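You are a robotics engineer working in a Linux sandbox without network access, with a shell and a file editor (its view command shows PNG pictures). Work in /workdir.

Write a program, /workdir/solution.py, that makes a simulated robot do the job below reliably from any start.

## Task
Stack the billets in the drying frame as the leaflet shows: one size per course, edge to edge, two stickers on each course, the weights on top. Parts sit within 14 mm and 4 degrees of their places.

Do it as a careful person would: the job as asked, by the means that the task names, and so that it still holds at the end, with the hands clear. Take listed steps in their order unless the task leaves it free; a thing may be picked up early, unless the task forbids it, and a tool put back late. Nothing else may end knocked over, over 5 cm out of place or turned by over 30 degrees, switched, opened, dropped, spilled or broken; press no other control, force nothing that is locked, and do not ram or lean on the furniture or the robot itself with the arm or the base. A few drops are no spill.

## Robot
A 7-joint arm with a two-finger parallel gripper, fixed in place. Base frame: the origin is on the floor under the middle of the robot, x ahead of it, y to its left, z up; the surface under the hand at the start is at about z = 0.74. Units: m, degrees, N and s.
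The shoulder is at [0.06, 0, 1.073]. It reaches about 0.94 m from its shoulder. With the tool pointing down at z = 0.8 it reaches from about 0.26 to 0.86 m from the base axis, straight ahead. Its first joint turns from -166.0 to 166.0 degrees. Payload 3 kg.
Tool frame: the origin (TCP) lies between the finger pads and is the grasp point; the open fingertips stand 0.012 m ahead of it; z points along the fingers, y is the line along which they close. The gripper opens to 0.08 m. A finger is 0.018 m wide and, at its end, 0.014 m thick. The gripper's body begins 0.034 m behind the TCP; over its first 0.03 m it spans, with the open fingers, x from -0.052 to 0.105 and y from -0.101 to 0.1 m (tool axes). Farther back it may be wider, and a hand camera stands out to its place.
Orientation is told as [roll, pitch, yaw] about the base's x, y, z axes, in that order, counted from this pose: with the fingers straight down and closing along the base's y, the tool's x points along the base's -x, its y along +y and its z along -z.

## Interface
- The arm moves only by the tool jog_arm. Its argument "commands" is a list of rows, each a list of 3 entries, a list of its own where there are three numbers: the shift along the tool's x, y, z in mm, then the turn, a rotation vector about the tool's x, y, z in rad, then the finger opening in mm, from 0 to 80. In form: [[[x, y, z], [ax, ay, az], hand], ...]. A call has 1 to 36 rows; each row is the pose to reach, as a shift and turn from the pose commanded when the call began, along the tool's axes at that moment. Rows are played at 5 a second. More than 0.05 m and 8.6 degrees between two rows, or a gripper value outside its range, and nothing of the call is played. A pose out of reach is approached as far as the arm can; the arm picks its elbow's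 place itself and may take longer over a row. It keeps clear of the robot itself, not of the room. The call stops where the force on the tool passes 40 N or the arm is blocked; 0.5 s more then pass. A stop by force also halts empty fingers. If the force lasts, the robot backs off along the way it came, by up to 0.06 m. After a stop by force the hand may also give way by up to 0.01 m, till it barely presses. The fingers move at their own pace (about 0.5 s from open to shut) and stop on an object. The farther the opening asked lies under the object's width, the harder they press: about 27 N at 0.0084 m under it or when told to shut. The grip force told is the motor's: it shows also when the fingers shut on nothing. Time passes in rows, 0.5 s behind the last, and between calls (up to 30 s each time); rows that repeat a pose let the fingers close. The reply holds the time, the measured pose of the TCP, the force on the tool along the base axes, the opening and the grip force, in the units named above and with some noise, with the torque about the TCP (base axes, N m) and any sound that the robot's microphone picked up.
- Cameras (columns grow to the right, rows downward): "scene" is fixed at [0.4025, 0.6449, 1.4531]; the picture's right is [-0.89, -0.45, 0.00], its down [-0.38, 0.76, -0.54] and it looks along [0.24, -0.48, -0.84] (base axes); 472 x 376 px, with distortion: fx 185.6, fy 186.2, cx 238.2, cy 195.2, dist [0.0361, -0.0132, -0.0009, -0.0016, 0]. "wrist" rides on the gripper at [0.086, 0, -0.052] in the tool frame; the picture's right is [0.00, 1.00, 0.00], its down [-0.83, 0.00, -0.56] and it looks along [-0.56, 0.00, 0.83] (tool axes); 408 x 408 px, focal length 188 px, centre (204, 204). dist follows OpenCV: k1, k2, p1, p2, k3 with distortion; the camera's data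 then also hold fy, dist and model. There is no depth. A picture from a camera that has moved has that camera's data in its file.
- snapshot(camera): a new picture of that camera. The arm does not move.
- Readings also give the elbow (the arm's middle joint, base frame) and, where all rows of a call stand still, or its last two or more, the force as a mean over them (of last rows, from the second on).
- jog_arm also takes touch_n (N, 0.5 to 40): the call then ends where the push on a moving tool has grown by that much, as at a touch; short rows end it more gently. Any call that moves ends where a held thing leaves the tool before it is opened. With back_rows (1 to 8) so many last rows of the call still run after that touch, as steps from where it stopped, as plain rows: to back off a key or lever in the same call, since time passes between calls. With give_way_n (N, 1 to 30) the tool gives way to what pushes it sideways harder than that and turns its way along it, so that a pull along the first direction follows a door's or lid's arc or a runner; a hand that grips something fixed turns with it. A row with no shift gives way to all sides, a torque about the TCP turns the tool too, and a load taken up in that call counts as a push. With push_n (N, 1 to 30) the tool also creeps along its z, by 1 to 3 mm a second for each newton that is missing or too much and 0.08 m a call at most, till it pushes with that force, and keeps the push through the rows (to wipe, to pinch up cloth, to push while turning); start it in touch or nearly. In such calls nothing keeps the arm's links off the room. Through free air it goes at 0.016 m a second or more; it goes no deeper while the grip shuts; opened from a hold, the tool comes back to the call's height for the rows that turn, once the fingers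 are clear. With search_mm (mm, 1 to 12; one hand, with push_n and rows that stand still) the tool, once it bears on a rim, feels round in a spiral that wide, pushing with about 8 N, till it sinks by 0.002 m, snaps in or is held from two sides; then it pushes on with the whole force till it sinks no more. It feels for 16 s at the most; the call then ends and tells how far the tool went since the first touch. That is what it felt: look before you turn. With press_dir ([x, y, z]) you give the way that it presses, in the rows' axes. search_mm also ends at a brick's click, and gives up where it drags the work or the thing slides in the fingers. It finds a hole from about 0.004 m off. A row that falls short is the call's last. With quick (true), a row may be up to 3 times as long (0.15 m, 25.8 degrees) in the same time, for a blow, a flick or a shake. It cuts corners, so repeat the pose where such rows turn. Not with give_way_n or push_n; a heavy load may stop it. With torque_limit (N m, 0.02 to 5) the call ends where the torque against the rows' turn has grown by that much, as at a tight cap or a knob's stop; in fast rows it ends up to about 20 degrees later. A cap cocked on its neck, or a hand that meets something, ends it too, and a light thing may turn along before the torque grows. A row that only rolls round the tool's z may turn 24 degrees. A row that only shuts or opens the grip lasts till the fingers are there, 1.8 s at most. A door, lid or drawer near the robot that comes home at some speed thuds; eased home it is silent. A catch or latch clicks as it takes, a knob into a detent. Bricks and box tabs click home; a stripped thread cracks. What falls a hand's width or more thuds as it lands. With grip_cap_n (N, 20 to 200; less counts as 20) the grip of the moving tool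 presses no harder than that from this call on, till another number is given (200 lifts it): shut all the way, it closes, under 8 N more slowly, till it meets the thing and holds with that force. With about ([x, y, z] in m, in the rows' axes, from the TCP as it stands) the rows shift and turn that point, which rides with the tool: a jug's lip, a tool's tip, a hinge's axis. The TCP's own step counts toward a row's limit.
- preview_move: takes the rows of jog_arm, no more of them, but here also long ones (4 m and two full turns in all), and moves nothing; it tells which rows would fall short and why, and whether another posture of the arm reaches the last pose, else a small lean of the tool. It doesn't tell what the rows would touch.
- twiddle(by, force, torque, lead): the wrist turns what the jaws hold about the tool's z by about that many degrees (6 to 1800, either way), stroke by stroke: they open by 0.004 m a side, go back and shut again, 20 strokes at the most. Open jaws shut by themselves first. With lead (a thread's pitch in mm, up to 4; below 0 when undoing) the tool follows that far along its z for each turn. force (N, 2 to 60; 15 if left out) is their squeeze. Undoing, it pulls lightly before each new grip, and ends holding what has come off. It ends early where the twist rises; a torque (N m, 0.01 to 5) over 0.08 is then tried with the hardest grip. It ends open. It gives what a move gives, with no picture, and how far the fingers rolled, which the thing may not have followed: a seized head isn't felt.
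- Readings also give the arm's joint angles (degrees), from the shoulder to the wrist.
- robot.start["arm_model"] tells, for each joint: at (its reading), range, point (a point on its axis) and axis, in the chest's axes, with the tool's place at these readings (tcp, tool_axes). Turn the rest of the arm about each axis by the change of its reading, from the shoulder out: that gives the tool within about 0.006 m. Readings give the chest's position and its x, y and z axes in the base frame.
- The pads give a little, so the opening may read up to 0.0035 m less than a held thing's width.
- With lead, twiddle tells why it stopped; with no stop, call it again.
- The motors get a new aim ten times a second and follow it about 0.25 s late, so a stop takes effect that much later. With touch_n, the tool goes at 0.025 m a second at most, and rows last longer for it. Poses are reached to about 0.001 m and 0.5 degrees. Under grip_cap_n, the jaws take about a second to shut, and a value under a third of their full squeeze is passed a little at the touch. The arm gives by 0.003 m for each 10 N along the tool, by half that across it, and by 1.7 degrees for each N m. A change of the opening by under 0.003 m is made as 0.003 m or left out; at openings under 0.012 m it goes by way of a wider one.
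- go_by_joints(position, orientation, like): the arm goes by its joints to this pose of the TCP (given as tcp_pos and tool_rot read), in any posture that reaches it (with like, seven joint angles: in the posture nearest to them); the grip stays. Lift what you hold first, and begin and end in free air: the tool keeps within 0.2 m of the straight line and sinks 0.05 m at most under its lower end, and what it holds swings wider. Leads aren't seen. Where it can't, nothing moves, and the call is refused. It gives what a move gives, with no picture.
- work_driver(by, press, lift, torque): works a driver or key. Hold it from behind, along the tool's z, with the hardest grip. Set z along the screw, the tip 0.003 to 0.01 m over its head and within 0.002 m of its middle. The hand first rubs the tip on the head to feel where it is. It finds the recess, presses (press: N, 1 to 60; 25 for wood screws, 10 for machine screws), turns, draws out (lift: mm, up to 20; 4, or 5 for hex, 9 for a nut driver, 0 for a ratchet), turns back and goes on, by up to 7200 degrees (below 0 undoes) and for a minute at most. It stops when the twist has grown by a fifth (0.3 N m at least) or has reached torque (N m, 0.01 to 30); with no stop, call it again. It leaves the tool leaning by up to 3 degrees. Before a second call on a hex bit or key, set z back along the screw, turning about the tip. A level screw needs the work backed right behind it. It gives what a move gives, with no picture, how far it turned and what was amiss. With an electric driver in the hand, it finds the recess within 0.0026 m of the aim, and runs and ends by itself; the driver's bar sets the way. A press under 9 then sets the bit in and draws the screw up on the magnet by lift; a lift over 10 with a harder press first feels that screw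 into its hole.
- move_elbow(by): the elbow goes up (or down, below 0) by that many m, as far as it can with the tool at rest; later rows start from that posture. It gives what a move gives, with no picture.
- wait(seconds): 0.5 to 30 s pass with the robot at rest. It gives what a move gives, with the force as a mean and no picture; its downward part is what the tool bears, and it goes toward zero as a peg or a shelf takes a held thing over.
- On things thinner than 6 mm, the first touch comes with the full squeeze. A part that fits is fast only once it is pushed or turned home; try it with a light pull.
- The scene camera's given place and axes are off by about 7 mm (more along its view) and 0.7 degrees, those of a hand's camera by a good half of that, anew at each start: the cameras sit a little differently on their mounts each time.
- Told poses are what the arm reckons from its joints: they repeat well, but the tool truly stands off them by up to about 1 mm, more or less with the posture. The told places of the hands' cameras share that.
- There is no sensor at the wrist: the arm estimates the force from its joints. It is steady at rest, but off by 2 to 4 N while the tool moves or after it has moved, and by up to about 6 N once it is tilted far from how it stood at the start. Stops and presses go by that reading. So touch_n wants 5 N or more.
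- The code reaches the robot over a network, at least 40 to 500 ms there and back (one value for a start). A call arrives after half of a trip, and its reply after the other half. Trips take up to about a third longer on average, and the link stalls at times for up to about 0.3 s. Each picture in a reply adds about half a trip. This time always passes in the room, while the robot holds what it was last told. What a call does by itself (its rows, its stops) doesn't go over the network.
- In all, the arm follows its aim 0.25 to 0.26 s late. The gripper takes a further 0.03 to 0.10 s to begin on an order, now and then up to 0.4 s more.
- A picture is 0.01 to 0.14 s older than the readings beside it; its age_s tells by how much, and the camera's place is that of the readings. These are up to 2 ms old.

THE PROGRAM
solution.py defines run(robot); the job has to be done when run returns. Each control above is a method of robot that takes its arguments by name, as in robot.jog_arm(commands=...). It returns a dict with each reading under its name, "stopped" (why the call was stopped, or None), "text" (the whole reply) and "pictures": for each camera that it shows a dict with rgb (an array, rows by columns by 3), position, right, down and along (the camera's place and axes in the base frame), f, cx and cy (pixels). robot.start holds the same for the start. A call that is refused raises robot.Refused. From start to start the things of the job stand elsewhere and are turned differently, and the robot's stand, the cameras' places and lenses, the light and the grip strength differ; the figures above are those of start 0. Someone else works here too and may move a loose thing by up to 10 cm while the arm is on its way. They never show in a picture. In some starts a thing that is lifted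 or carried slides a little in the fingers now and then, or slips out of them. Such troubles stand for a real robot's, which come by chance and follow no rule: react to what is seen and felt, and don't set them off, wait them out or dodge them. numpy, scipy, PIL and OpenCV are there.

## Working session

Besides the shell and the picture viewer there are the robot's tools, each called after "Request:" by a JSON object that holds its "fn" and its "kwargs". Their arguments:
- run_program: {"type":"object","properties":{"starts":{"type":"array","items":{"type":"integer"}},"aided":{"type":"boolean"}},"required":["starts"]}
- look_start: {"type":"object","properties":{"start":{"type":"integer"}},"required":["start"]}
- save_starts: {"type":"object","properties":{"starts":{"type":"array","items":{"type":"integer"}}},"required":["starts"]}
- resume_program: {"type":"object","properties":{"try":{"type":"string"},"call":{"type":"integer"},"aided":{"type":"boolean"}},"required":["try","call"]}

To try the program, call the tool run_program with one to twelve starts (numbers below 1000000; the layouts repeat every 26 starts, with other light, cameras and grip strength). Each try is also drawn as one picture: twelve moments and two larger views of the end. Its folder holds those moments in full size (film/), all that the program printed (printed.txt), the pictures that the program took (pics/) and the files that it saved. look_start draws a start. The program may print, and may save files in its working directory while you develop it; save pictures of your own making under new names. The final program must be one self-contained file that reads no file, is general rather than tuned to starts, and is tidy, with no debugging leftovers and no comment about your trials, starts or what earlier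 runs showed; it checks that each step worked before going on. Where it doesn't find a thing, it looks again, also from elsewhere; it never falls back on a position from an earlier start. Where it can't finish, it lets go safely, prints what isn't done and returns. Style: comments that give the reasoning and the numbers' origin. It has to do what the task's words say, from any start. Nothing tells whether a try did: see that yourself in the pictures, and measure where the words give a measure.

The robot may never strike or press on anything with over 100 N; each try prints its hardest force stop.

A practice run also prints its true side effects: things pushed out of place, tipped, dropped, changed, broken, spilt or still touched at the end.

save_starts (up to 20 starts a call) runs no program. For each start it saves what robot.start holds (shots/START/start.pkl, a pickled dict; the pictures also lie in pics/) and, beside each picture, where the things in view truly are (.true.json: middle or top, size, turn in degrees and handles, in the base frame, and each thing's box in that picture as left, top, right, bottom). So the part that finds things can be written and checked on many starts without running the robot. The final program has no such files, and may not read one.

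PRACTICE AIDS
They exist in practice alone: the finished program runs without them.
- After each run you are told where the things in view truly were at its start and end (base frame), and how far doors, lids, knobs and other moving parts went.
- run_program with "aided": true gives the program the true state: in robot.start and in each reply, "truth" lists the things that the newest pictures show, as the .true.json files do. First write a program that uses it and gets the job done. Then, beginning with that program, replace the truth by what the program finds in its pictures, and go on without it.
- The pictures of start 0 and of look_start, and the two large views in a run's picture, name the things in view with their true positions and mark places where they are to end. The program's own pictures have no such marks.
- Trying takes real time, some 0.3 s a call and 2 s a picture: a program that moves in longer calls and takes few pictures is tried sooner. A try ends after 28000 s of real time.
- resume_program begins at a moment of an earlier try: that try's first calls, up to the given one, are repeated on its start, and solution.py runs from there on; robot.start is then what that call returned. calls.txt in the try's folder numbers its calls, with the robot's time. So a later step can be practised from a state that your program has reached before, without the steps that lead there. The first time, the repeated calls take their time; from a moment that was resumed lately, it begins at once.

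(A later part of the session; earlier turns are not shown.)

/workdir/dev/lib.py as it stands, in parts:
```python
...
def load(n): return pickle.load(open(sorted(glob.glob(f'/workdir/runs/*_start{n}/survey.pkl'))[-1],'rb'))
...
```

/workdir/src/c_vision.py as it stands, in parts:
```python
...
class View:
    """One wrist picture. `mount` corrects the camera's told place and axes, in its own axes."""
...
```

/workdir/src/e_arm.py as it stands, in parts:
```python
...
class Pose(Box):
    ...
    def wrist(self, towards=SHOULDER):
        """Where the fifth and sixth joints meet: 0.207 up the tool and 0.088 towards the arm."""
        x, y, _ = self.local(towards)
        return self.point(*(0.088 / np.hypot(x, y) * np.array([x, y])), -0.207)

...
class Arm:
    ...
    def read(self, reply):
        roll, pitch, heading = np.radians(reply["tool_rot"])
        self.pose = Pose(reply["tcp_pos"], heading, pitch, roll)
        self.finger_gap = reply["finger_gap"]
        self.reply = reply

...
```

Request:
{"fn": "run_program", "kwargs": {"starts": [227,228,229,230,231,232,233,234,235,236,237,238]}}

```text
start 227: the program ran to its end; ended at 1557 s after 738 calls; force stops 0; side effects: none; picture: runs/054_start227/film.png
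truly, at the start (base frame, m): drying frame middle [0.382, -0.045, 0.83], turned -101.0 degrees; short square billet middle [0.431, 0.239, 0.755], turned -86.0 degrees; short square billet middle [0.561, 0.386, 0.755], turned 88.0 degrees; short square billet middle [0.454, -0.299, 0.755], turned -89.0 degrees; short square billet middle [0.439, -0.455, 0.755], turned -90.0 degrees; short square billet middle [0.474, -0.647, 0.755], turned -75.0 degrees; short sticker middle [0.638, 0.234, 0.748], turned 4.0 degrees; short sticker middle [0.648, -0.091, 0.748], turned -4.0 degrees; short narrow billet middle [0.426, 0.304, 0.752], turned -90.0 degrees; short narrow billet middle [0.505, 0.568, 0.752], turned -77.0 degrees; short narrow billet middle [0.428, -0.227, 0.752], turned -91.0 degrees; short narrow billet middle [0.484, -0.539, 0.752], turned -82.0 degrees; short sticker middle [0.688, 0.23, 0.748], turned -1.0 degrees; short sticker middle [0.672, -0.374, 0.748], turned 7.0 degrees; short wide billet middle [0.446, 0.148, 0.749], turned -91.0 degrees; short wide billet middle [0.45, 0.464, 0.749], turned -89.0 degrees
truly, at the end (base frame, m): drying frame middle [0.382, -0.045, 0.83], turned -101.0 degrees; short square billet middle [0.4, 0.023, 0.785], turned 79.0 degrees; short narrow billet middle [0.397, 0.02, 0.828], turned 79.0 degrees; short narrow billet middle [0.379, -0.066, 0.828], turned 79.0 degrees; short sticker middle [0.284, -0.025, 0.848], turned -11.0 degrees; short wide billet middle [0.394, 0.012, 0.865], turned 79.0 degrees; short wide billet middle [0.384, -0.045, 0.865], turned -101.0 degrees; short wide billet middle [0.375, -0.103, 0.865], turned -101.0 degrees; short sticker middle [0.481, -0.062, 0.882], turned -11.0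 degrees; short sticker middle [0.283, -0.026, 0.882], turned -11.0 degrees; steel weight middle [0.283, -0.027, 0.897], turned -101.0 degrees; steel weight middle [0.48, -0.063, 0.897], turned -101.0 degrees
Looking again: the arm fell short
The stack is complete.

start 228: the program ran to its end; ended at 1372 s after 707 calls; force stops 0; side effects: none; picture: runs/054_start228/film.png
truly, at the start (base frame, m): drying frame middle [0.477, 0.027, 0.83], turned -90.0 degrees; short square billet middle [0.448, 0.274, 0.755], turned -87.0 degrees; short square billet middle [0.413, 0.43, 0.755], turned -92.0 degrees; short square billet middle [0.443, -0.248, 0.755], turned -90.0 degrees; short square billet middle [0.461, -0.406, 0.755], turned -90.0 degrees; short square billet middle [0.412, -0.542, 0.755], turned 91.0 degrees; short sticker middle [0.646, 0.273, 0.748], turned -4.0 degrees; short sticker middle [0.621, -0.256, 0.748], turned 3.0 degrees; short narrow billet middle [0.429, 0.35, 0.752], turned 85.0 degrees; short narrow billet middle [0.458, 0.586, 0.752], turned -85.0 degrees; short narrow billet middle [0.446, -0.17, 0.752], turned 93.0 degrees; short narrow billet middle [0.399, -0.469, 0.752], turned -88.0 degrees; short sticker middle [0.708, 0.466, 0.748], turned -123.0 degrees; short sticker middle [0.687, -0.388, 0.748], turned -5.0 degrees; short wide billet middle [0.441, 0.204, 0.749], turned -90.0 degrees; short wide billet middle [0.426, 0.504, 0.749], turned -89.0 degrees
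truly, at the end (base frame, m): drying frame middle [0.477, 0.027, 0.83], turned -90.0 degrees; short square billet middle [0.479, -0.042, 0.785], turned 91.0 degrees; short narrow billet middle [0.478, -0.037, 0.828], turned 90.0 degrees; short sticker middle [0.576, 0.028, 0.882], turned -179.0 degrees; short wide billet middle [0.48, -0.03, 0.865], turned -90.0 degrees; short wide billet middle [0.48, 0.028, 0.865], turned -90.0 degrees; short wide billet middle [0.479, 0.086, 0.865], turned -90.0 degrees; short sticker middle [0.576, 0.029, 0.848], turned 1.0 degrees; short sticker middle [0.376, 0.028, 0.882], turned 1.0 degrees; steel weight middle [0.376, 0.027, 0.897], turned 90.0 degrees; steel weight middle [0.576, 0.028, 0.897], turned -90.0 degrees
Looking again: the part slipped out of the fingers
The stack is complete.

start 229: the program ran to its end; ended at 1630 s after 814 calls; force stops 0; side effects: none; picture: runs/054_start229/film.png
truly, at the start (base frame, m): drying frame middle [0.422, 0.356, 0.83], turned -44.0 degrees; short square billet middle [0.179, 0.508, 0.755], turned -45.0 degrees; short square billet middle [0.094, 0.627, 0.755], turned -46.0 degrees; short square billet middle [0.546, 0.123, 0.755], turned -44.0 degrees; short square billet middle [0.649, 0.005, 0.755], turned -39.0 degrees; short square billet middle [0.85, -0.078, 0.755], turned 140.0 degrees; short sticker middle [0.271, 0.713, 0.748], turned 45.0 degrees; short sticker middle [0.745, 0.195, 0.748], turned 52.0 degrees; short narrow billet middle [0.129, 0.561, 0.752], turned -51.0 degrees; short narrow billet middle [-0.065, 0.735, 0.752], turned -57.0 degrees; short narrow billet middle [0.548, 0.239, 0.752], turned -47.0 degrees; short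 narrow billet middle [0.803, 0.004, 0.752], turned -36.0 degrees; short sticker middle [0.346, 0.716, 0.748], turned 51.0 degrees; short sticker middle [0.708, 0.336, 0.748], turned -129.0 degrees; short wide billet middle [0.215, 0.431, 0.749], turned 134.0 degrees; short wide billet middle [0.038, 0.673, 0.749], turned -47.0 degrees
truly, at the end (base frame, m): drying frame middle [0.422, 0.356, 0.83], turned -44.0 degrees; short square billet middle [0.371, 0.407, 0.785], turned -44.0 degrees; short sticker middle [0.49, 0.429, 0.848], turned 46.0 degrees; short narrow billet middle [0.372, 0.402, 0.828], turned 136.0 degrees; short narrow billet middle [0.438, 0.344, 0.828], turned -44.0 degrees; short narrow billet middle [0.407, 0.374, 0.828], turned -44.0 degrees; short wide billet middle [0.466, 0.319, 0.865], turned 136.0 degrees; short wide billet middle [0.422, 0.357, 0.865], turned 136.0 degrees; short wide billet middle [0.381, 0.398, 0.865], turned -44.0 degrees; short sticker middle [0.351, 0.286, 0.882], turned 46.0 degrees; short sticker middle [0.49, 0.429, 0.882], turned -134.0 degrees; steel weight middle [0.351, 0.285, 0.897], turned 136.0 degrees; steel weight middle [0.491, 0.428, 0.897], turned 136.0 degrees
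Looking again: the part slipped out of the fingers
The stack is complete.

start 230: the program ran to its end; ended at 1434 s after 669 calls; force stops 0; side effects: none; picture: runs/054_start230/film.png
truly, at the start (base frame, m): drying frame middle [0.39, 0.326, 0.83], turned -41.0 degrees; short square billet middle [0.18, 0.498, 0.755], turned -48.0 degrees; short square billet middle [0.055, 0.6, 0.755], turned -47.0 degrees; short square billet middle [0.541, 0.109, 0.755], turned -45.0 degrees; short square billet middle [0.68, 0.03, 0.755], turned -45.0 degrees; short square billet middle [0.873, -0.024, 0.755], turned 150.0 degrees; short sticker middle [0.336, 0.644, 0.748], turned -129.0 degrees; short sticker middle [0.612, 0.33, 0.748], turned 43.0 degrees; short narrow billet middle [0.135, 0.557, 0.752], turned -49.0 degrees; short narrow billet middle [0.011, 0.788, 0.752], turned -34.0 degrees; short narrow billet middle [0.506, 0.181, 0.752], turned -47.0 degrees; short narrow billet middle [0.776, 0.016, 0.752], turned -46.0 degrees; short sticker middle [0.414, 0.663, 0.748], turned 51.0 degrees; short sticker middle [0.743, 0.286, 0.748], turned 47.0 degrees; short wide billet middle [0.24, 0.45, 0.749], turned -43.0 degrees; short wide billet middle [0.016, 0.658, 0.749], turned -45.0 degrees
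truly, at the end (base frame, m): drying frame middle [0.39, 0.326, 0.83], turned -41.0 degrees; short narrow billet middle [0.34, 0.371, 0.828], turned -40.0 degrees; short sticker middle [0.456, 0.402, 0.848], turned -130.0 degrees; short wide billet middle [0.435, 0.291, 0.865], turned -40.0 degrees; short wide billet middle [0.39, 0.327, 0.865], turned 140.0 degrees; short wide billet middle [0.348, 0.367, 0.865], turned -40.0 degrees; short sticker middle [0.325, 0.25, 0.882], turned -131.0 degrees; short sticker middle [0.455, 0.403, 0.882], turned -131.0 degrees; steel weight middle [0.456, 0.402, 0.897], turned -40.0 degrees; steel weight middle [0.325, 0.25, 0.897], turned -40.0 degrees
The stack is complete.

start 231: the program ran to its end; ended at 1470 s after 628 calls; force stops 0; side effects: none; picture: runs/054_start231/film.png
truly, at the start (base frame, m): drying frame middle [0.323, -0.288, 0.83], turned -139.0 degrees; short square billet middle [0.489, -0.089, 0.755], turned -135.0 degrees; short square billet middle [0.607, -0.005, 0.755], turned -135.0 degrees; short square billet middle [0.135, -0.471, 0.755], turned -141.0 degrees; short square billet middle [0.023, -0.597, 0.755], turned -135.0 degrees; short square billet middle [-0.045, -0.784, 0.755], turned -130.0 degrees; short sticker middle [0.648, -0.233, 0.748], turned -47.0 degrees; short sticker middle [0.211, -0.744, 0.748], turned 133.0 degrees; short narrow billet middle [0.566, -0.07, 0.752], turned -140.0 degrees; short narrow billet middle [0.802, 0.031, 0.752], turned 40.0 degrees; short narrow billet middle [0.226, -0.444, 0.752], turned -136.0 degrees; short narrow billet middle [-0.041, -0.632, 0.752], turned -133.0 degrees; short sticker middle [0.666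, -0.3, 0.748], turned -50.0 degrees; short sticker middle [0.345, -0.771, 0.748], turned -43.0 degrees; short wide billet middle [0.432, -0.132, 0.749], turned -137.0 degrees; short wide billet middle [0.695, 0.017, 0.749], turned -132.0 degrees
truly, at the end (base frame, m): drying frame middle [0.323, -0.288, 0.83], turned -139.0 degrees; short square billet middle [0.27, -0.335, 0.785], turned -139.0 degrees; short square billet middle [0.323, -0.289, 0.785], turned 41.0 degrees; short square billet middle [0.297, -0.312, 0.785], turned -139.0 degrees; short square billet middle [0.349, -0.266, 0.785], turned -139.0 degrees; short square billet middle [0.376, -0.243, 0.785], turned -139.0 degrees; short sticker middle [0.258, -0.212, 0.808], turned -49.0 degrees; short sticker middle [0.258, -0.212, 0.848], turned 132.0 degrees; short narrow billet middle [0.273, -0.332, 0.828], turned 41.0 degrees; short narrow billet middle [0.34, -0.275, 0.828], turned 41.0 degrees; short narrow billet middle [0.374, -0.246, 0.828], turned -139.0 degrees; short narrow billet middle [0.308, -0.304, 0.828], turned -139.0 degrees; short sticker middle [0.389, -0.362, 0.808], turned -49.0 degrees; short sticker middle [0.39, -0.363, 0.882], turned -49.0 degrees; short wide billet middle [0.366, -0.25, 0.865], turned 41.0 degrees; short wide billet middle [0.325, -0.29, 0.865], turned 41.0 degrees
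The stack is complete.

start 232: the program ran to its end; ended at 2789 s after 1355 calls; force stops 0; side effects: none; picture: runs/054_start232/film.png
truly, at the start (base frame, m): drying frame middle [0.562, 0.1, 0.83], turned -94.0 degrees; short square billet middle [0.474, 0.381, 0.755], turned -88.0 degrees; short square billet middle [0.459, 0.532, 0.755], turned -90.0 degrees; short square billet middle [0.495, -0.162, 0.755], turned -91.0 degrees; short square billet middle [0.489, -0.305, 0.755], turned -90.0 degrees; short square billet middle [0.493, -0.472, 0.755], turned -73.0 degrees; short sticker middle [0.671, 0.431, 0.748], turned 2.0 degrees; short sticker middle [0.68, -0.151, 0.748], turned -1.0 degrees; short narrow billet middle [0.498, 0.465, 0.752], turned -90.0 degrees; short narrow billet middle [0.527, 0.713, 0.752], turned -80.0 degrees; short narrow billet middle [0.472, -0.087, 0.752], turned -88.0 degrees; short narrow billet middle [0.504, -0.368, 0.752], turned -92.0 degrees; short sticker middle [0.725, 0.399, 0.748], turned -5.0 degrees; short sticker middle [0.732, -0.105, 0.748], turned 5.0 degrees; short wide billet middle [0.47, 0.302, 0.749], turned -92.0 degrees; short wide billet middle [0.542, 0.607, 0.749], turned -95.0 degrees
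truly, at the end (base frame, m): drying frame middle [0.562, 0.1, 0.83], turned -94.0 degrees; short square billet middle [0.556, 0.029, 0.785], turned -94.0 degrees; short narrow billet middle [0.557, 0.033, 0.828], turned -94.0 degrees; short wide billet middle [0.568, 0.157, 0.865], turned 85.0 degrees; short wide billet middle [0.566, 0.099, 0.865], turned 85.0 degrees; short wide billet middle [0.544, 0.042, 0.865], turned -95.0 degrees; short sticker middle [0.663, 0.092, 0.882], turned 175.0 degrees; short sticker middle [0.462, 0.107, 0.882], turned -5.0 degrees; steel weight middle [0.798, 0.028, 0.805], turned 4.0 degrees; steel weight middle [0.462, 0.106, 0.897], turned 85.0 degrees
Looking again: the weight lies too close to the frame for this move
Looking again: the part slipped out of the fingers
Looking again: a weight is not where it was
Looking again: a fallen part was not found, and it may lie on the stack
Looking again: a fallen part was not found, and it may lie on the stack
Looking again: a weight is not where it was
Looking again: a fallen part was not found, and it may lie on the stack
Looking again: no weight was found that the hand can get at
Looking again: a weight is not where it was
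Looking again: no weight was found that the hand can get at
Looking again: no weight was found that the hand can get at
Not done. Still to be stacked: {'weight': 1}

start 233: the program ran to its end; ended at 1518 s after 742 calls; force stops 0; side effects: none; picture: runs/054_start233/film.png
truly, at the start (base frame, m): drying frame middle [0.295, 0.322, 0.83], turned 135.0 degrees; short square billet middle [0.138, 0.529, 0.755], turned -47.0 degrees; short square billet middle [0.037, 0.647, 0.755], turned -48.0 degrees; short square billet middle [0.506, 0.168, 0.755], turned -46.0 degrees; short square billet middle [0.63, 0.055, 0.755], turned -49.0 degrees; short square billet middle [0.836, 0.002, 0.755], turned -42.0 degrees; short sticker middle [0.287, 0.68, 0.748], turned 45.0 degrees; short sticker middle [0.691, 0.266, 0.748], turned 44.0 degrees; short narrow billet middle [0.087, 0.582, 0.752], turned -49.0 degrees; short narrow billet middle [-0.042, 0.798, 0.752], turned 132.0 degrees; short narrow billet middle [0.449, 0.217, 0.752], turned -48.0 degrees; short narrow billet middle [0.715, 0.012, 0.752], turned -36.0 degrees; short sticker middle [0.335, 0.699, 0.748], turned 48.0 degrees; short sticker middle [0.726, 0.339, 0.748], turned 51.0 degrees; short wide billet middle [0.22, 0.497, 0.749], turned -44.0 degrees; short wide billet middle [0.064, 0.78, 0.749], turned -43.0 degrees
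truly, at the end (base frame, m): drying frame middle [0.295, 0.322, 0.83], turned 135.0 degrees; short square billet middle [0.246, 0.372, 0.785], turned -45.0 degrees; short narrow billet middle [0.25, 0.37, 0.828], turned -45.0 degrees; short sticker middle [0.366, 0.393, 0.848], turned 45.0 degrees; short wide billet middle [0.339, 0.284, 0.865], turned -45.0 degrees; short wide billet middle [0.297, 0.324, 0.865], turned 135.0 degrees; short wide billet middle [0.255, 0.364, 0.865], turned -45.0 degrees; short sticker middle [0.225, 0.251, 0.882], turned -135.0 degrees; short sticker middle [0.366, 0.393, 0.882], turned 45.0 degrees; steel weight middle [0.366, 0.393, 0.897], turned 135.0 degrees; steel weight middle [0.225, 0.251, 0.897], turned -45.0 degrees
Looking again: the fingers did not close on the weight
The stack is complete.

start 234: the program ran to its end; ended at 1431 s after 705 calls; force stops 0; side effects: none; picture: runs/054_start234/film.png
truly, at the start (base frame, m): drying frame middle [0.529, 0.06, 0.83], turned -91.0 degrees; short square billet middle [0.404, 0.327, 0.755], turned -94.0 degrees; short square billet middle [0.424, 0.486, 0.755], turned -88.0 degrees; short square billet middle [0.457, -0.205, 0.755], turned -87.0 degrees; short square billet middle [0.439, -0.355, 0.755], turned -90.0 degrees; short square billet middle [0.412, -0.542, 0.755], turned -81.0 degrees; short sticker middle [0.656, 0.343, 0.748], turned 139.0 degrees; short sticker middle [0.63, -0.21, 0.748], turned 1.0 degrees; short narrow billet middle [0.402, 0.405, 0.752], turned -90.0 degrees; short narrow billet middle [0.462, 0.652, 0.752], turned -86.0 degrees; short narrow billet middle [0.436, -0.139, 0.752], turned -88.0 degrees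; short narrow billet middle [0.527, -0.416, 0.752], turned -91.0 degrees; short sticker middle [0.691, 0.486, 0.748], turned 93.0 degrees; short sticker middle [0.8, -0.298, 0.748], turned -177.0 degrees; short wide billet middle [0.31, 0.105, 0.749], turned 7.0 degrees; short wide billet middle [0.479, 0.57, 0.749], turned -89.0 degrees
truly, at the end (base frame, m): drying frame middle [0.529, 0.06, 0.83], turned -91.0 degrees; short square billet middle [0.528, 0.025, 0.785], turned 89.0 degrees; short square billet middle [0.53, 0.06, 0.785], turned 89.0 degrees; short square billet middle [0.527, -0.01, 0.785], turned -91.0 degrees; short square billet middle [0.532, 0.13, 0.785], turned -91.0 degrees; short sticker middle [0.429, 0.062, 0.848], turned 179.0 degrees; short narrow billet middle [0.53, -0.007, 0.828], turned -91.0 degrees; short narrow billet middle [0.53, 0.081, 0.828], turned 89.0 degrees; short narrow billet middle [0.531, 0.125, 0.828], turned -91.0 degrees; short narrow billet middle [0.53, 0.037, 0.828], turned -91.0 degrees; short sticker middle [0.629, 0.06, 0.848], turned 0.0 degrees; short sticker middle [0.429, 0.063, 0.882], turned 179.0 degrees; short wide billet middle [0.531, 0.117, 0.865], turned 89.0 degrees; short wide billet middle [0.53, 0.059, 0.865], turned -91.0 degrees; short wide billet middle [0.53, 0.001, 0.865], turned -91.0 degrees; short sticker middle [0.629, 0.059, 0.882], turned -1.0 degrees
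The stack is complete.

start 235: the program ran to its end; ended at 2192 s after 986 calls; force stops 1, the hardest at 40 N; side effects: none; picture: runs/054_start235/film.png
truly, at the start (base frame, m): drying frame middle [0.488, 0.046, 0.83], turned -88.0 degrees; short square billet middle [0.415, 0.322, 0.755], turned -89.0 degrees; short square billet middle [0.438, 0.468, 0.755], turned -94.0 degrees; short square billet middle [0.443, -0.198, 0.755], turned -90.0 degrees; short square billet middle [0.44, -0.358, 0.755], turned -88.0 degrees; short square billet middle [0.541, -0.551, 0.755], turned -100.0 degrees; short sticker middle [0.692, 0.521, 0.748], turned -41.0 degrees; short sticker middle [0.62, -0.2, 0.748], turned -4.0 degrees; short narrow billet middle [0.428, 0.396, 0.752], turned -92.0 degrees; short narrow billet middle [0.513, 0.65, 0.752], turned 94.0 degrees; short narrow billet middle [0.443, -0.139, 0.752], turned -89.0 degrees; short narrow billet middle [0.414, -0.421, 0.752], turned -89.0 degrees; short sticker middle [0.659, 0.302, 0.748], turned -177.0 degrees; short sticker middle [0.707, -0.122, 0.748], turned 6.0 degrees; short wide billet middle [0.414, 0.238, 0.749], turned -87.0 degrees; short wide billet middle [0.426, 0.554, 0.749], turned -89.0 degrees
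truly, at the end (base frame, m): drying frame middle [0.488, 0.046, 0.83], turned -88.0 degrees; short square billet middle [0.486, 0.115, 0.785], turned -89.0 degrees; short sticker middle [0.389, 0.043, 0.882], turned -178.0 degrees; short narrow billet middle [0.485, 0.111, 0.828], turned 92.0 degrees; short sticker middle [0.588, 0.048, 0.848], turned -179.0 degrees; short wide billet middle [0.492, -0.012, 0.865], turned -89.0 degrees; short wide billet middle [0.489, 0.046, 0.865], turned -89.0 degrees; short wide billet middle [0.488, 0.104, 0.865], turned -89.0 degrees; short sticker middle [0.588, 0.049, 0.882], turned 2.0 degrees; steel weight middle [0.588, 0.048, 0.897], turned 91.0 degrees; steel weight middle [0.388, 0.044, 0.897], turned 92.0 degrees
Looking again: the part slipped out of the fingers
Looking again: a wide billet is not where it was
The stack is complete.

start 236: the program ran to its end; ended at 1485 s after 682 calls; force stops 0; side effects: none; picture: runs/054_start236/film.png
truly, at the start (base frame, m): drying frame middle [0.447, 0.249, 0.83], turned -53.0 degrees; short square billet middle [0.235, 0.43, 0.755], turned -47.0 degrees; short square billet middle [0.152, 0.561, 0.755], turned -45.0 degrees; short square billet middle [0.625, 0.047, 0.755], turned -46.0 degrees; short square billet middle [0.735, -0.035, 0.755], turned -45.0 degrees; short square billet middle [0.896, -0.138, 0.755], turned -42.0 degrees; short sticker middle [0.377, 0.549, 0.748], turned 47.0 degrees; short sticker middle [0.763, 0.19, 0.748], turned 54.0 degrees; short narrow billet middle [0.185, 0.485, 0.752], turned -48.0 degrees; short narrow billet middle [0.048, 0.738, 0.752], turned -50.0 degrees; short narrow billet middle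 [0.571, 0.104, 0.752], turned -48.0 degrees; short narrow billet middle [0.759, -0.124, 0.752], turned -43.0 degrees; short sticker middle [0.506, 0.639, 0.748], turned 49.0 degrees; short sticker middle [0.839, 0.208, 0.748], turned 38.0 degrees; short wide billet middle [0.294, 0.383, 0.749], turned -46.0 degrees; short wide billet middle [0.107, 0.64, 0.749], turned -46.0 degrees
truly, at the end (base frame, m): drying frame middle [0.447, 0.249, 0.83], turned -53.0 degrees; short square billet middle [0.407, 0.306, 0.785], turned -53.0 degrees; short sticker middle [0.368, 0.19, 0.808], turned 37.0 degrees; short narrow billet middle [0.409, 0.302, 0.828], turned -53.0 degrees; short sticker middle [0.368, 0.19, 0.848], turned 37.0 degrees; short wide billet middle [0.412, 0.296, 0.865], turned -53.0 degrees; short wide billet middle [0.448, 0.251, 0.865], turned -53.0 degrees; short wide billet middle [0.484, 0.205, 0.865], turned -53.0 degrees; short sticker middle [0.368, 0.19, 0.882], turned -143.0 degrees; short sticker middle [0.528, 0.311, 0.882], turned -142.0 degrees; steel weight middle [0.527, 0.309, 0.897], turned 128.0 degrees; steel weight middle [0.368, 0.19, 0.897], turned 127.0 degrees; leaflet middle [0.791, 0.593, 0.873], turned -45.0 degrees
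The stack is complete.

start 237: the program ran to its end; ended at 1635 s after 713 calls; force stops 0; side effects: none; picture: runs/054_start237/film.png
truly, at the start (base frame, m): drying frame middle [0.479, 0.009, 0.83], turned 175.0 degrees; short square billet middle [0.4, 0.288, 0.755], turned -88.0 degrees; short square billet middle [0.427, 0.436, 0.755], turned -91.0 degrees; short square billet middle [0.46, -0.238, 0.755], turned -96.0 degrees; short square billet middle [0.424, -0.401, 0.755], turned -87.0 degrees; short square billet middle [0.453, -0.573, 0.755], turned 99.0 degrees; short sticker middle [0.632, 0.316, 0.748], turned -6.0 degrees; short sticker middle [0.64, -0.259, 0.748], turned 3.0 degrees; short narrow billet middle [0.414, 0.362, 0.752], turned -87.0 degrees; short narrow billet middle [0.46, 0.612, 0.752], turned 79.0 degrees; short narrow billet middle [0.443, -0.162, 0.752], turned -92.0 degrees; short narrow billet middle [0.447, -0.477, 0.752], turned -85.0 degrees; short sticker middle [0.688, 0.331, 0.748], turned -1.0 degrees; short sticker middle [0.84, -0.306, 0.748], turned -93.0 degrees; short wide billet middle [0.431, 0.191, 0.749], turned -95.0 degrees; short wide billet middle [0.44, 0.513, 0.749], turned -90.0 degrees
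truly, at the end (base frame, m): drying frame middle [0.479, 0.009, 0.83], turned 175.0 degrees; short square billet middle [0.442, 0.017, 0.785], turned -5.0 degrees; short square billet middle [0.512, 0.006, 0.785], turned 175.0 degrees; short square billet middle [0.407, 0.014, 0.785], turned -5.0 degrees; short square billet middle [0.477, 0.01, 0.785], turned -5.0 degrees; short square billet middle [0.547, 0.007, 0.785], turned 175.0 degrees; short sticker middle [0.487, 0.109, 0.808], turned 85.0 degrees; short narrow billet middle [0.455, 0.01, 0.828], turned 175.0 degrees; short narrow billet middle [0.543, 0.008, 0.828], turned -5.0 degrees; short narrow billet middle [0.411, 0.017, 0.828], turned -5.0 degrees; short narrow billet middle [0.499, 0.011, 0.828], turned -5.0 degrees; short sticker middle [0.488, 0.109, 0.848], turned -94.0 degrees; short sticker middle [0.472, -0.09, 0.882], turned 85.0 degrees; short wide billet middle [0.42, 0.018, 0.865], turned -5.0 degrees; short wide billet middle [0.536, 0.009, 0.865], turned -5.0 degrees; short wide billet middle [0.478, 0.012, 0.865], turned -5.0 degrees
The stack is complete.

start 238: the program ran to its end; ended at 1381 s after 723 calls; force stops 0; side effects: none; picture: runs/054_start238/film.png
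truly, at the start (base frame, m): drying frame middle [0.316, 0.39, 0.83], turned 45.0 degrees; short square billet middle [0.085, 0.575, 0.755], turned -44.0 degrees; short square billet middle [-0.009, 0.673, 0.755], turned -46.0 degrees; short square billet middle [0.489, 0.208, 0.755], turned -45.0 degrees; short square billet middle [0.612, 0.076, 0.755], turned -48.0 degrees; short square billet middle [0.712, -0.03, 0.755], turned 136.0 degrees; short sticker middle [0.27, 0.661, 0.748], turned 46.0 degrees; short sticker middle [0.595, 0.366, 0.748], turned 46.0 degrees; short narrow billet middle [0.035, 0.618, 0.752], turned -42.0 degrees; short narrow billet middle [-0.091, 0.8, 0.752], turned 137.0 degrees; short narrow billet middle [0.43, 0.236, 0.752], turned -43.0 degrees; short narrow billet middle [0.72, 0.089, 0.752], turned -47.0 degrees; short sticker middle [0.186, 0.834, 0.748], turned -135.0 degrees; short sticker middle [0.689, 0.36, 0.748], turned 45.0 degrees; short wide billet middle [0.144, 0.509, 0.749], turned -37.0 degrees; short wide billet middle [-0.055, 0.727, 0.749], turned -44.0 degrees
truly, at the end (base frame, m): drying frame middle [0.316, 0.39, 0.83], turned 45.0 degrees; short sticker middle [0.245, 0.461, 0.882], turned 135.0 degrees; short sticker middle [0.245, 0.461, 0.848], turned 135.0 degrees; short wide billet middle [0.314, 0.392, 0.865], turned 45.0 degrees; short wide billet middle [0.355, 0.432, 0.865], turned 45.0 degrees; short wide billet middle [0.273, 0.35, 0.865], turned 45.0 degrees; short sticker middle [0.386, 0.319, 0.882], turned -46.0 degrees; steel weight middle [0.245, 0.461, 0.897], turned 44.0 degrees; steel weight middle [0.387, 0.319, 0.897], turned -135.0 degrees
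Looking again: the weight lies too close to the frame for this move
The stack is complete.
```

View /workdir/runs/054_start232/film.png

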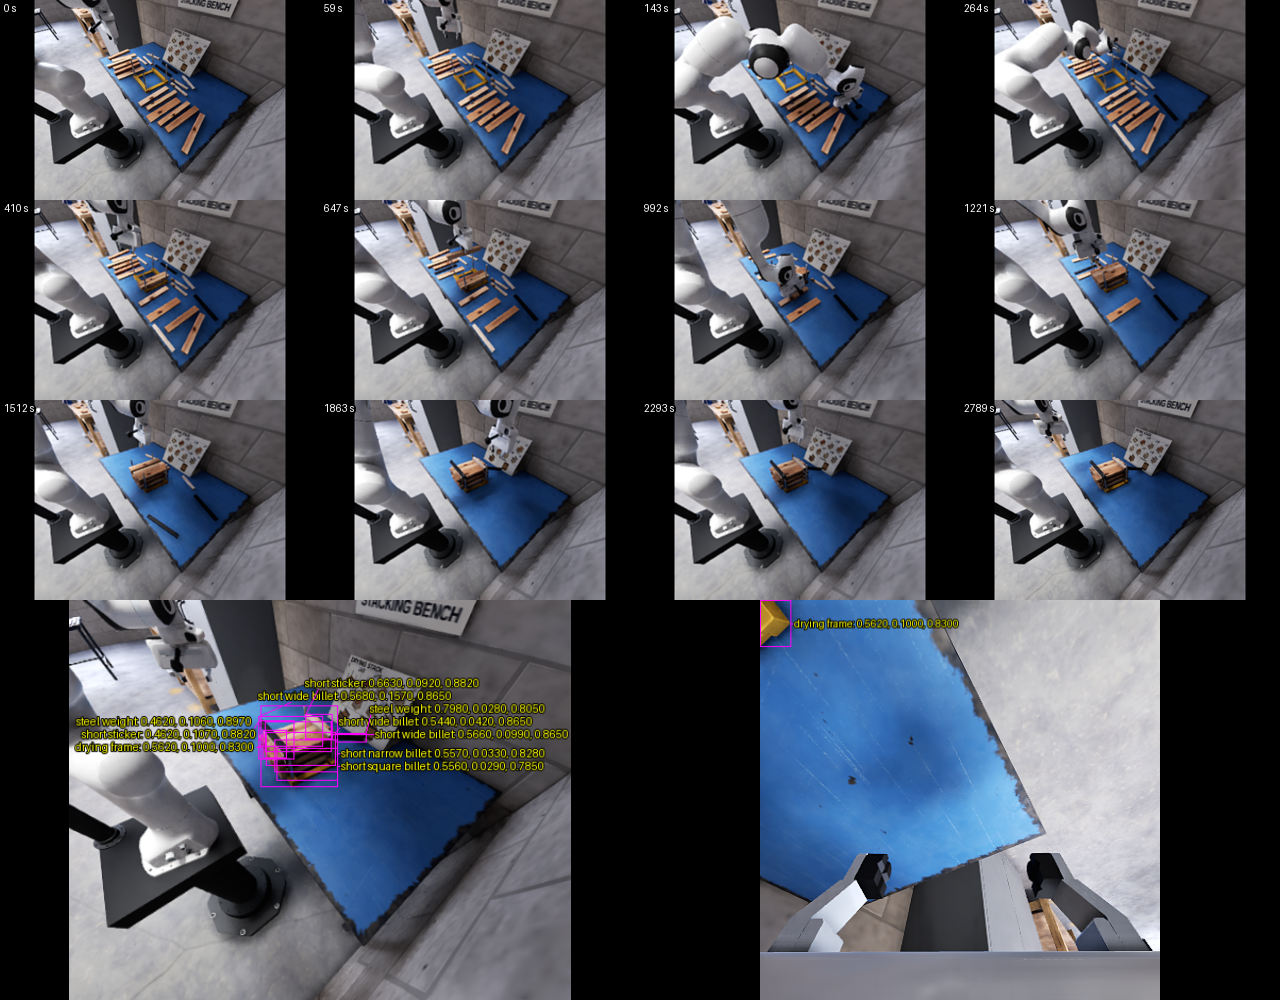

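```bash
cd /workdir && sed -n 690,752p solution.py && sed -n 1188,1245p solution.py && cat dev/mkresume.py | head -40
```

```text
    return parts


def propose_fallen_weights(views, bench, solids, beyond):
    """Rough boxes for a weight that lies on the solids, at any height up to the post tops.

    The other weight and what lies beyond the bench are as dark, so they are left out.
    """
    size, covers = SIZES["weight"], []
    known = [solid.grown(0.002) for solid in solids if solid.kind == "weight"]
    for height in np.arange(0.02, POST[2] + 0.015, 0.012):
        steel = blend(views, "steel", reaching(TABLE + height, solids) + known + beyond, [height])
        for contour in patches(opened((steel > 0.5) & footprints([bench]), 4)):
            score, box = max((best_cover(steel - 0.3, contour[:, 0], yaw, size) for yaw in directions(contour)),
                             key=lambda cover: cover[0])
            covers.append((score, box.shifted((height - size[2]) * UP)))

    def build(numbers):
        return [Box(numbers[:3], turn("z", numbers[3]) @ turn("y", numbers[4]), size, "weight")]

    boxes = []
    for (_, box), slope in itertools.product(sorted(covers, key=lambda cover: -cover[0])[:4], (0, 0.2, -0.2)):
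        numbers, *_ = fit_edges(nearest_views(views, box), build, (*box.centre, box.yaw, slope),
                                reaching(box.top + 0.01, solids), (12, 8, 5, 3))
        boxes += build(numbers)
    return boxes


def propose_fallen_wood(views, bench, solids, beyond, kinds):
    """Rough boxes for wood that lies on the solids. It has their colour, so only its height gives it away."""
    tops, known = relief(views, solids, beyond), np.full(MAP_SHAPE, TABLE, np.float32)
    for corners in sorted((solid.corners() for solid in solids), key=lambda corners: corners[:, 2].max()):
        fill(known, to_cells(corners), corners[:, 2].max())
    # The thinnest wood is 16 mm thick, and the relief spreads each top by some 4 mm.
    raised = opened((tops > cv2.dilate(known, np.ones((5, 5))) + 0.008) & footprints([bench]), 5)
    gain = np.where(raised, 1, -0.2).astype(np.float32)
    boxes = []
    for contour, (kind, size) in itertools.product(patches(raised), lying_sizes(kinds)):
        score, box = max((best_cover(gain, contour[:, 0], yaw, size) for yaw in directions(contour)),
                         key=lambda cover: cover[0])
        if score > LEAST_PATCH:
            rows, columns = np.nonzero(raised & footprints([box]))
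            x, y, z = box.local(np.c_[from_cells(np.c_[columns, rows]), tops[rows, columns]]).T
            top, slope, roll = least_squares(lambda n: n[0] - n[1] * x + n[2] * y - z, (np.median(z), 0, 0),
                                             loss="cauchy", f_scale=0.003).x
            axes = box.axes @ turn("y", np.arctan(slope)) @ turn("x", np.arctan(roll))
            if abs(roll) < 0.5:  # a single edge of something else gives a strip that rolls by 35 degrees or more
                middle = box.point(0, 0, top + 0.002) - axes[:, 2] * size[2] / 2  # its sides draw a top 2 mm down
                boxes.append(Box(middle, axes, size, kind))
    return boxes


def find_fallen(views, bench, solids, beyond, kinds):
    """A weight, or else wood of one of these kinds, that lies on the solids; or None."""
    if kinds == ["weight"]:
        rough, reaches = propose_fallen_weights(views, bench, solids, beyond), (3, 2.5)
    else:
        rough, reaches = propose_fallen_wood(views, bench, solids, beyond, kinds), (8, 5, 3)
    fits = [refit(nearest_views(views, box), box, solids, reaches) for box in rough]
    part, hits = max(fits, key=lambda fit: fit[1], default=(None, 0))
    return part if hits > 0.6 else None


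        self.frame, self.mount = frame.facing(self.bench.yaw - np.pi / 2), mount
        return close

    def seek_fallen(self, views, kinds):
        """A part that has slipped from the fingers may lie on other things, or have landed as it should."""
        part = find_fallen(views, self.bench, self.screens() + self.loose, self.rims() + self.room(), kinds)
        if not part:
            return
        place = places(self.frame)[len(self.stack)]
        offset = place.local(part.centre)
        # A weight has slid down its posts, or a billet lies in its course, where pushes bring it home.
        threaded = part.kind == "weight" and np.linalg.norm(offset) < 0.005
        in_course = (part.kind in BILLETS and self.stack and self.stack[-1].kind == part.kind and not part.on_side
                     and abs(offset[0]) < 0.045 and abs(part.corners()[:, 2].max() - place.top) < 0.005
                     and abs(wrap(part.yaw - place.yaw, np.pi)) < np.radians(10))
        if part.kind == place.kind and (threaded or in_course):
            self.stack.append(place if threaded else place.shifted((part.centre - place.centre) * (1, 1, 0)))
        else:
            self.loose.append(part)

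    def survey(self):
        """Maps the bench, each time from other places. It looks once more where parts are missing."""
        phase = 0.38 * self.surveys % 1
        self.surveys += 1
        if self.leaflet:
            views = self.look_from(self.ring(0.42, 0.35, 0.38, phase))
        else:
            views = self.sweep(phase)
            self.bench = required(find_bench(carve(views, "tint")), "the bench")
        views += self.survey_frame(views)
        wanted = Counter(part.kind for part in places(self.frame)[len(self.stack):])
        for radius, pitch, offset in ((0.63, 0.2, 0), (0.55, 0, 0.5)):
            views += self.look_from(self.ring(radius, pitch, 0.25, phase + offset))
            for view in views:
                view.set_mount(self.mount)
            if not self.leaflet:
                tint = carve(views, "tint")
                self.bench = required(find_bench(tint), "the bench")
                self.leaflet = required(find_leaflet(views, self.bench, tint), "the leaflet")
            self.loose = find_parts(views, self.ground(), self.screens(), self.rims(), wanted)
            missing = wanted - Counter(part.kind for part in self.loose)
            if not missing:
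                break
        for _ in range(missing.pop("weight", 0)):
            self.seek_fallen(views, ["weight"])
        if missing:
            self.seek_fallen(views, list(missing))


# --------------------------------------------------------------------------------- planning

RISE = 0.25 * UP  # the hand comes straight down to a part and leaves straight up
STILL = np.zeros(3)
SLACK = 0.003  # least room between an open finger and the part
SHOWING = np.radians(22)  # leaning this far, the camera sees the hole of a held weight
PITCHES = [0, SHOWING, *np.radians([7, 14, 30, 38, -7, -14])]  # at -21 degrees the camera meets the part
PRESS_PITCHES = np.radians([12, -12, 0, 25, -17, -28, 38])  # and at -35 the bench

"""mkresume.py run k stop_at [extra files]: dev build that resumes with the state of the k-th 'missing' record."""
import sys,pickle,os
run,k,stop=sys.argv[1],int(sys.argv[2]),int(sys.argv[3])
h=open(f'/workdir/runs/{run}/keep.pkl','rb');n=-1
while n<k:
    r=pickle.load(h);n+=r[0]=='missing'
t,a,W=r;L=lambda b:tuple(x.tolist() if hasattr(x,'tolist') else x for x in b[1:])
s=f'''
def _B(b): return Box(b[0],np.array(b[1]),b[2],b[3])
PATIENCE=24
_step=Stacker.step
def _step2(self):
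    if len(self.stack)>={stop}: raise SystemExit
    _step(self)
Stacker.step=_step2
def run(robot):
    w=Stacker(robot);w.frame,w.bench,w.leaflet=map(_B,{[L(b) for b in W[:3]]});w.stack=list(map(_B,{[L(b) for b in a[2]]}));w.mount=np.array({a[0][0][3].tolist()});w.settled=w.shaken=True;w.surveys=1
    try: w.work()
    except SystemExit: print('stopped early')
'''
open('/tmp/extra.py','w').write(open('/workdir/dev/devtools.py').read()+''.join(open(f).read() for f in sys.argv[4:])+s)
os.system('python /workdir/dev/build.py /tmp/extra.py')
```

```bash
cd /workdir && cat dev/lib.py | head -40; sed -n 420,460p solution.py; sed -n 1061,1187p solution.py; ls runs/054_start232/pics/*wrist.png | wc -l; cat $(ls runs/054_start232/pics/*wrist.json | tail -1)
```

```text
import glob,pickle,time,sys
for f in sorted(glob.glob('/workdir/src/*.py')): exec(compile(open(f).read(),f,'exec'))
def load(n): return pickle.load(open(sorted(glob.glob(f'/workdir/runs/*_start{n}/survey.pkl'))[-1],'rb'))
STARTS=[0,2,4,5,6,7,12,13,16,17,19,23]
def tbox(t):
    s=t['size'];return Box(t['centre'],turn('z',np.radians(t['yaw']+90)),(s[1],s[0],s[2]),t['name'].replace('short ',''))
def show(ims,cols,path='/workdir/v/a.png',scale=1):
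    h=max(i.shape[0] for i in ims);w=max(i.shape[1] for i in ims)
    ims=[cv2.copyMakeBorder(i,0,h-i.shape[0],0,w-i.shape[1],0) for i in ims];ims+=[ims[0]*0]*(-len(ims)%cols)
    cv2.imwrite(path,cv2.resize(np.vstack([np.hstack(ims[i:i+cols]) for i in range(0,len(ims),cols)]),None,fx=scale,fy=scale,interpolation=cv2.INTER_AREA if scale<1 else cv2.INTER_CUBIC))
def col(m,lo,hi):
    o=cv2.applyColorMap(np.clip((np.nan_to_num(m)-lo)/(hi-lo)*255,0,255).astype('u1'),cv2.COLORMAP_TURBO);o[np.isnan(m)]=0;return o
def world(n,cls=None):
    d=pickle.load(open('/workdir/dev/worlds.pkl','rb'))[n];cls=cls or Workplace;w=cls.__new__(cls)
    w.bench,w.leaflet,w.frame=[Box(*d[k]) for k in('bench','leaflet','frame')];w.loose=[Box(*p) for p in d['loose']];w.mount=d['mount'];return w
def sketch(w,extra=(),S=300,title=''):
    im=np.full((int(1.1*S),int(1.55*S),3),255,'u1');b=w.bench
    px=lambda P:(np.c_[.775-b.local(P)[:,1],.45-b.local(P)[:,0]]*S*8).astype('i4')
    def dr(x,c,f=True):
        h=cv2.convexHull(px(x.corners()));cv2.fillConvexPoly(im,h,c,cv2.LINE_AA,3) if f else cv2.polylines(im,[h],True,c,1,cv2.LINE_AA,3)
    dr(b,(240,215,190));dr(w.leaflet,(200,200,200))
    for x in frame_pieces(w.frame): dr(x,(0,190,230) if x.size[2]>.02 else (150,230,250))
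    C={'square billet':(60,60,200),'narrow billet':(60,160,60),'wide billet':(200,90,60),'sticker':(170,60,170),'weight':(0,0,0)}
    for x in w.loose: dr(x,C[x.kind])
    cv2.circle(im,tuple(int(v) for v in px(SHOULDER[None])[0]),int(.793*S*8),(120,120,120),1,cv2.LINE_AA,3)
    for x,c in extra: dr(x,c,False)
    cv2.putText(im,title,(3,18),0,.6,(0,0,0),2);return im
def note(*a): pass
def keep(*a): pass
def unplain(x):
    if isinstance(x,tuple) and x and isinstance(x[0],str) and x[0]=='view': v=View(*x[1:]);v.rgb=x[1]['rgb'];return v
    if isinstance(x,tuple) and x and isinstance(x[0],str) and x[0]=='box': return Box(*x[1:])
    if isinstance(x,list): return [unplain(y) for y in x]
    return x
def kept(run,tags=None):
    f=open(sorted(glob.glob(f'/workdir/runs/{run}*/keep.pkl'),key=len)[0],'rb')
    while True:
        try: t,a,w=pickle.load(f)
        except Exception: return
        if not tags or t in tags: yield t,unplain(a),unplain(w)


def fit_edges(views, build, start, others, reaches):
    """Adjusts the numbers from which `build` makes boxes till their outlines lie on the edges.

    Returns the numbers and, for each outline point in plain view, its miss in pixels and whether
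    it lies on an end.
    """
    numbers = np.array(start, float)
    for reach in reaches:
        boxes = build(numbers)
        edges = [(view, i, *find_edges(view, box, boxes[:i] + boxes[i + 1:] + others, reach))
                 for view in views for i, box in enumerate(boxes)]
        found = np.concatenate([edge[5] for edge in edges])
        ends = np.concatenate([abs(edge[2][:, 0]) == 1 for edge in edges])
        if found.sum() < 12:
            return numbers, np.full(len(found), np.inf), ends

        def misses(guess):
            boxes = build(guess)
            return np.concatenate([
                ((view.project(boxes[i].at(local)) - pixels) * normal).sum(1)
                for view, i, local, pixels, normal, _ in edges])

        # The weak pull towards the start holds what the edges in view leave open.
        numbers = least_squares(lambda guess: np.r_[misses(guess)[found], 20 * (guess - start)], numbers,
                                loss="cauchy", f_scale=max(reach / 5, 1.2), x_scale=1e-3, max_nfev=15).x
    return numbers, np.where(found, abs(misses(numbers)), np.inf), ends


def hit_share(misses, within=2):
    return np.sum(misses < within) / max(len(misses), 1)


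# --------------------------------------------------------------------------- finding things

LEAST_PATCH = 300  # cells; a quarter of a sticker


def opened(mask, width):
    """The mask without what is narrower than so many cells."""
class Workplace:
    """What is known of the bench, and the moves that look at it."""

    def __init__(self, robot):
        self.robot = robot
        self.arm = Arm(robot)
        self.mount = np.zeros(6)
        self.bench = self.leaflet = self.frame = None
        self.loose = []
        self.stack = []
        self.surveys = 0

    def room(self):
        """The leaflet, and the walls that stand 0.06 behind the bench and 0.08 from its ends."""
        if not self.bench:
            return []
        walls = [self.bench.inside(BENCH[0] / 2 + 0.06 + 0.05, 0, 0.4, size=(0.1, 2, 1))]
        walls += [self.bench.inside(0, side * (self.bench.size[1] / 2 + 0.075 + 0.05), 0.4, size=(2, 0.1, 1))
                  for side in (-1, 1)]
        return walls + ([self.leaflet] if self.leaflet else [])

    def fixtures(self):
        return self.room() + frame_posts(self.frame) + frame_pieces(self.frame)

    def screens(self):
        """The fixtures and the stack, which hide the bench in pictures. The posts blur 3 mm wider."""
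        posts = [post.grown(0.003) for post in frame_posts(self.frame)]
        return posts + frame_pieces(self.frame) + self.stack + [self.leaflet]

    def rims(self):
        """The worn rim of the bench and the floor beyond it: no blue shows there."""
        depth, width = self.bench.size[:2] / 2 - 0.025
        return [self.bench.inside(-depth - 0.1, 0, 0, size=(0.2, 2, 0)),
                *[self.bench.inside(0, side * (width + 0.1), 0, size=(1, 0.2, 0)) for side in (-1, 1)]]

    def all_but(self, parts):
        """All that can be mistaken for these parts' outline, or hide it."""
        return [box for box in self.loose + self.screens() + self.rims() if box not in parts]

    def holds(self, part):
        """Whether the part lies wholly on the bench."""
        return np.all(abs(self.bench.local(part.corners())[:, :2]) < self.bench.size[:2] / 2)

    def route(self, goal):
        """Up, over and down to the goal; the way bends towards the robot where the room is tight."""
        def clear(pose):
            held = self.arm.carried(pose)
            return (pose.reachable() and gap(pose.body() + held, self.room()) > 0.02
                    and gap(held, [COLUMN]) > 0.02)

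        start = self.arm.pose
        height = max(CRUISE, min(start.centre[2], goal.centre[2]))
        over = [pose.at_height(max(height, pose.centre[2])) for pose in (start, goal)]
        if not all(map(clear, spaced(over)[2:-2])):
            over[1:1] = [Pose.from_polar(0.45, *pose.polar()[1:]) for pose in over]
        return spaced([start, *over, goal])

    def travel(self, goal):
        arm = self.arm
        try:
            arm.follow(self.route(goal))
        except FellShort:
            if not arm.wound():
                raise
        if arm.wound():
            arm.unwind()
            arm.follow(self.route(goal))
        arm.raise_elbow()

    def look(self):
        return View(self.robot.snapshot(camera="wrist")["pictures"]["wrist"], self.arm.finger_gap, self.mount)

    def look_from(self, poses):
        """Pictures from those of the poses that the arm can safely take."""
        views = []
        for pose in poses:
            if pose.reachable() and gap(pose.body() + pose.fingers(OPEN), self.room()) > 0.03:
                self.travel(pose)
                views.append(self.look())
        return views

    def sweep(self, phase):
        """Pictures along an arc close round the robot, to both sides till the bench ends."""
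        views = []
        for bearings in (np.arange(0, 111, 22), np.arange(-22, -111, -22)):  # beyond, the arm meets its stand
            for bearing in np.radians(bearings + 10 * phase * np.sign(bearings)):
                views += self.look_from([Pose.from_polar(0.42 + 0.05 * phase, bearing, 1.01, 0, 0.35, 0)])
                if np.mean(views[-1].tint[:200] < BLUE) < 0.12:
                    break
        return views

    def look_round_frame(self, frame):
        bearing = Pose(frame.centre, 0).polar()[1]
        return self.look_from([Pose((*frame.centre[:2], 1.0), bearing + np.radians(twist))
                               for twist in (-90, 0, 90, 175)])

    def ring(self, radius, pitch, step, phase):
        """Poses on an arc about the robot, as far as it lies over the bench, starting at the nearer end."""
        poses = [Pose.from_polar(radius, bearing, 1.015, 0, pitch, 0)
                 for bearing in np.arange(-2.4, 2.4, step) + phase * step]
        limits = self.bench.size[:2] / 2 + 0.04
        poses = [pose for pose in poses if np.all(abs(self.bench.local(pose.centre)[:2]) < limits)]
        here = self.arm.pose.polar()[1]
        return poses if abs(poses[0].polar()[1] - here) < abs(poses[-1].polar()[1] - here) else poses[::-1]

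    def ground(self):
        """The map's cells where a loose part can be told from the bench."""
        behind_leaflet = flat(*self.leaflet.point(0.03, 0, 0)[:2], self.leaflet.yaw, (0.18, 0.5))
        covered = [behind_leaflet, *self.stack, *[piece.grown(0.005) for piece in frame_pieces(self.frame)]]
        return footprints([self.bench.grown((-0.02, -0.02, 0))]) & ~footprints(covered)

    def survey_frame(self, views):
        """Measures the frame from four sides; while it is bare, the camera's mount too. Returns those views."""
        if self.stack:
            close = self.look_round_frame(self.frame)
            frame, misses = refit_frame(close, self.frame, self.stack + self.loose + self.rims())
            # Half hidden by the stack it is measured to 1 mm only, so a lesser shift is not believed.
            if hit_share(misses) > 0.7 and moved(self.frame, frame) > 0.002:
                self.stack = [part.along_with(self.frame, frame) for part in self.stack]
                self.frame = frame
            return close
        rough = required(find_frame(views, self.bench), "the frame")
        close = self.look_round_frame(rough)
        near = [view for view in views if np.linalg.norm((view.eye - rough.centre)[:2]) < 0.33]
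        frame, mount, hits = calibrate(close + near, rough)
        if hits < 0.7:  # a good fit has 0.9
            raise Trouble("the frame's outline is not plain")
401
{"position": [0.2692, 0.4141, 1.0658], "right": [-0.8931, 0.4499, -0.0032], "down": [0.3696, 0.7378, 0.5648], "along": [0.2564, 0.5032, -0.8252], "f": 188.4, "cx": 204.0, "cy": 204.0, "age_s": 0.11}
```

```bash
cd /workdir && cat > /tmp/l232.py <<'E'
exec(open('/workdir/dev/lib.py').read())
import json
from PIL import Image
R='/workdir/runs/054_start232'
T={int(l.split()[0]):float(l.split()[1]) for l in open(R+'/calls.txt')}
def pic(n):
    d=json.load(open(f'{R}/pics/{n:03d}_wrist.json'));d['rgb']=np.array(Image.open(f'{R}/pics/{n:03d}_wrist.png').convert('RGB'));return d
NS=sorted(int(f.split('/')[-1].split('_')[0]) for f in glob.glob(R+'/pics/*wrist.png'))
def view(n,mount=np.zeros(6),op=.08):
    p=pic(n);v=View(p,op,mount);v.rgb=p['rgb'];v.n=n;return v
E
python - <<'E'
exec(open('/tmp/l232.py').read())
last=None
for n in NS:
    if T.get(n,0)>1500:
        v=view(n);g=T[n]-(last or T[n]);last=T[n]
        if T[n]<2000 or g>12: print(n,T[n],(v.tool.centre*1e3).round(),end=' | ')
E
```

```text
672 1508.0 [459. 394. 989.] | 675 1513.8 [459. 394. 834.] | 692 1557.1 [502. 296. 991.] | 695 1562.6 [501. 295. 854.] | 708 1588.5 [473. 357. 989.] | 711 1596.8 [474. 347. 835.] | 720 1611.9 [568. 167. 989.] | 747 1657.3 [563. 101. 999.] | 749 1661.8 [ 814. -140.  990.] | 752 1671.4 [ 815. -142.  835.] | 760 1681.9 [465. 109. 988.] | 770 1702.5 [816. 400. 990.] | 773 1707.8 [816. 399. 851.] | 790 1747.6 [ 312.  336. 1016.] | 792 1750.7 [ 418.  219. 1016.] | 794 1754.0 [ 474.   70. 1016.] | 796 1758.2 [ 471.  -88. 1015.] | 798 1762.4 [ 408. -234. 1015.] | 800 1769.3 [ 297. -346. 1015.] | 802 1771.5 [564. 101.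 998.] | 804 1779.0 [563. 101. 999.] | 806 1782.4 [ 564.  100. 1000.] | 808 1787.2 [ 565.  101. 1000.] | 810 1792.2 [ 380.  543. 1017.] | 812 1794.0 [ 504.  447. 1015.] | 815 1800.0 [ 600.  324. 1015.] | 817 1804.2 [ 663.  179. 1016.] | 819 1809.3 [ 690.   25. 1015.] | 821 1813.6 [ 675. -131. 1015.] | 823 1816.2 [ 625. -279. 1015.] | 826 1821.2 [ 537. -411. 1015.] | 828 1824.1 [763. 374. 989.] | 831 1827.0 [763. 375. 836.] | 839 1844.4 [665.  95. 991.] | 847 1857.8 [ 369. -321.  991.] | 850 1862.8 [ 368. -320.  838.] | 860 1877.3 [464. 110. 990.] | 867 1885.5 [ 709. -397.  990.] | 870 1890.5 [ 709. -397.  837.] | 880 1926.0 [ 261.  368. 1014.] | 882 1928.6 [ 383.  268. 1015.] | 884 1931.2 [ 459.  129. 1015.] | 886 1933.9 [ 480.  -28. 1015.] | 888 1936.7 [ 439. -182. 1014.] | 890 1939.3 [ 345. -309. 1015.] | 892 1944.2 [564. 101. 998.] | 894 1948.4 [ 563.  101. 1000.] | 896 1952.9 [ 564.  100. 1001.] | 898 1957.2 [564. 101. 999.] | 900 1962.4 [ 326.  571. 1015.] | 902 1965.0 [ 460.  487. 1015.] | 904 1967.7 [ 567.  373. 1016.] | 906 1970.3 [ 643.  236. 1015.] | 908 1973.0 [ 685.   85. 1015.] | 911 1978.0 [ 686.  -73. 1015.] | 913 1980.6 [ 649. -225. 1015.] | 915 1983.2 [ 575. -363. 1015.] | 917 1987.6 [ 469. -480. 1015.] | 919 1990.2 [ 362. -460. 1015.] | 921 1992.9 [ 467. -371. 1015.] | 923 1995.7 [ 546. -259. 1015.] | 925 1998.3 [ 594. -131. 1015.] | 937 2027.7 [832.  32. 988.] | 995 2130.5 [ 421.  414. 1015.] | 1053 2237.6 [ 381.  447. 1015.] | 1116 2356.2 [827.  34. 987.] | 1172 2461.0 [ 569.  209. 1016.] | 1246 2595.2 [ 353.  301. 1015.] | 1297 2689.5 [ 580.  178. 1015.] | 
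```

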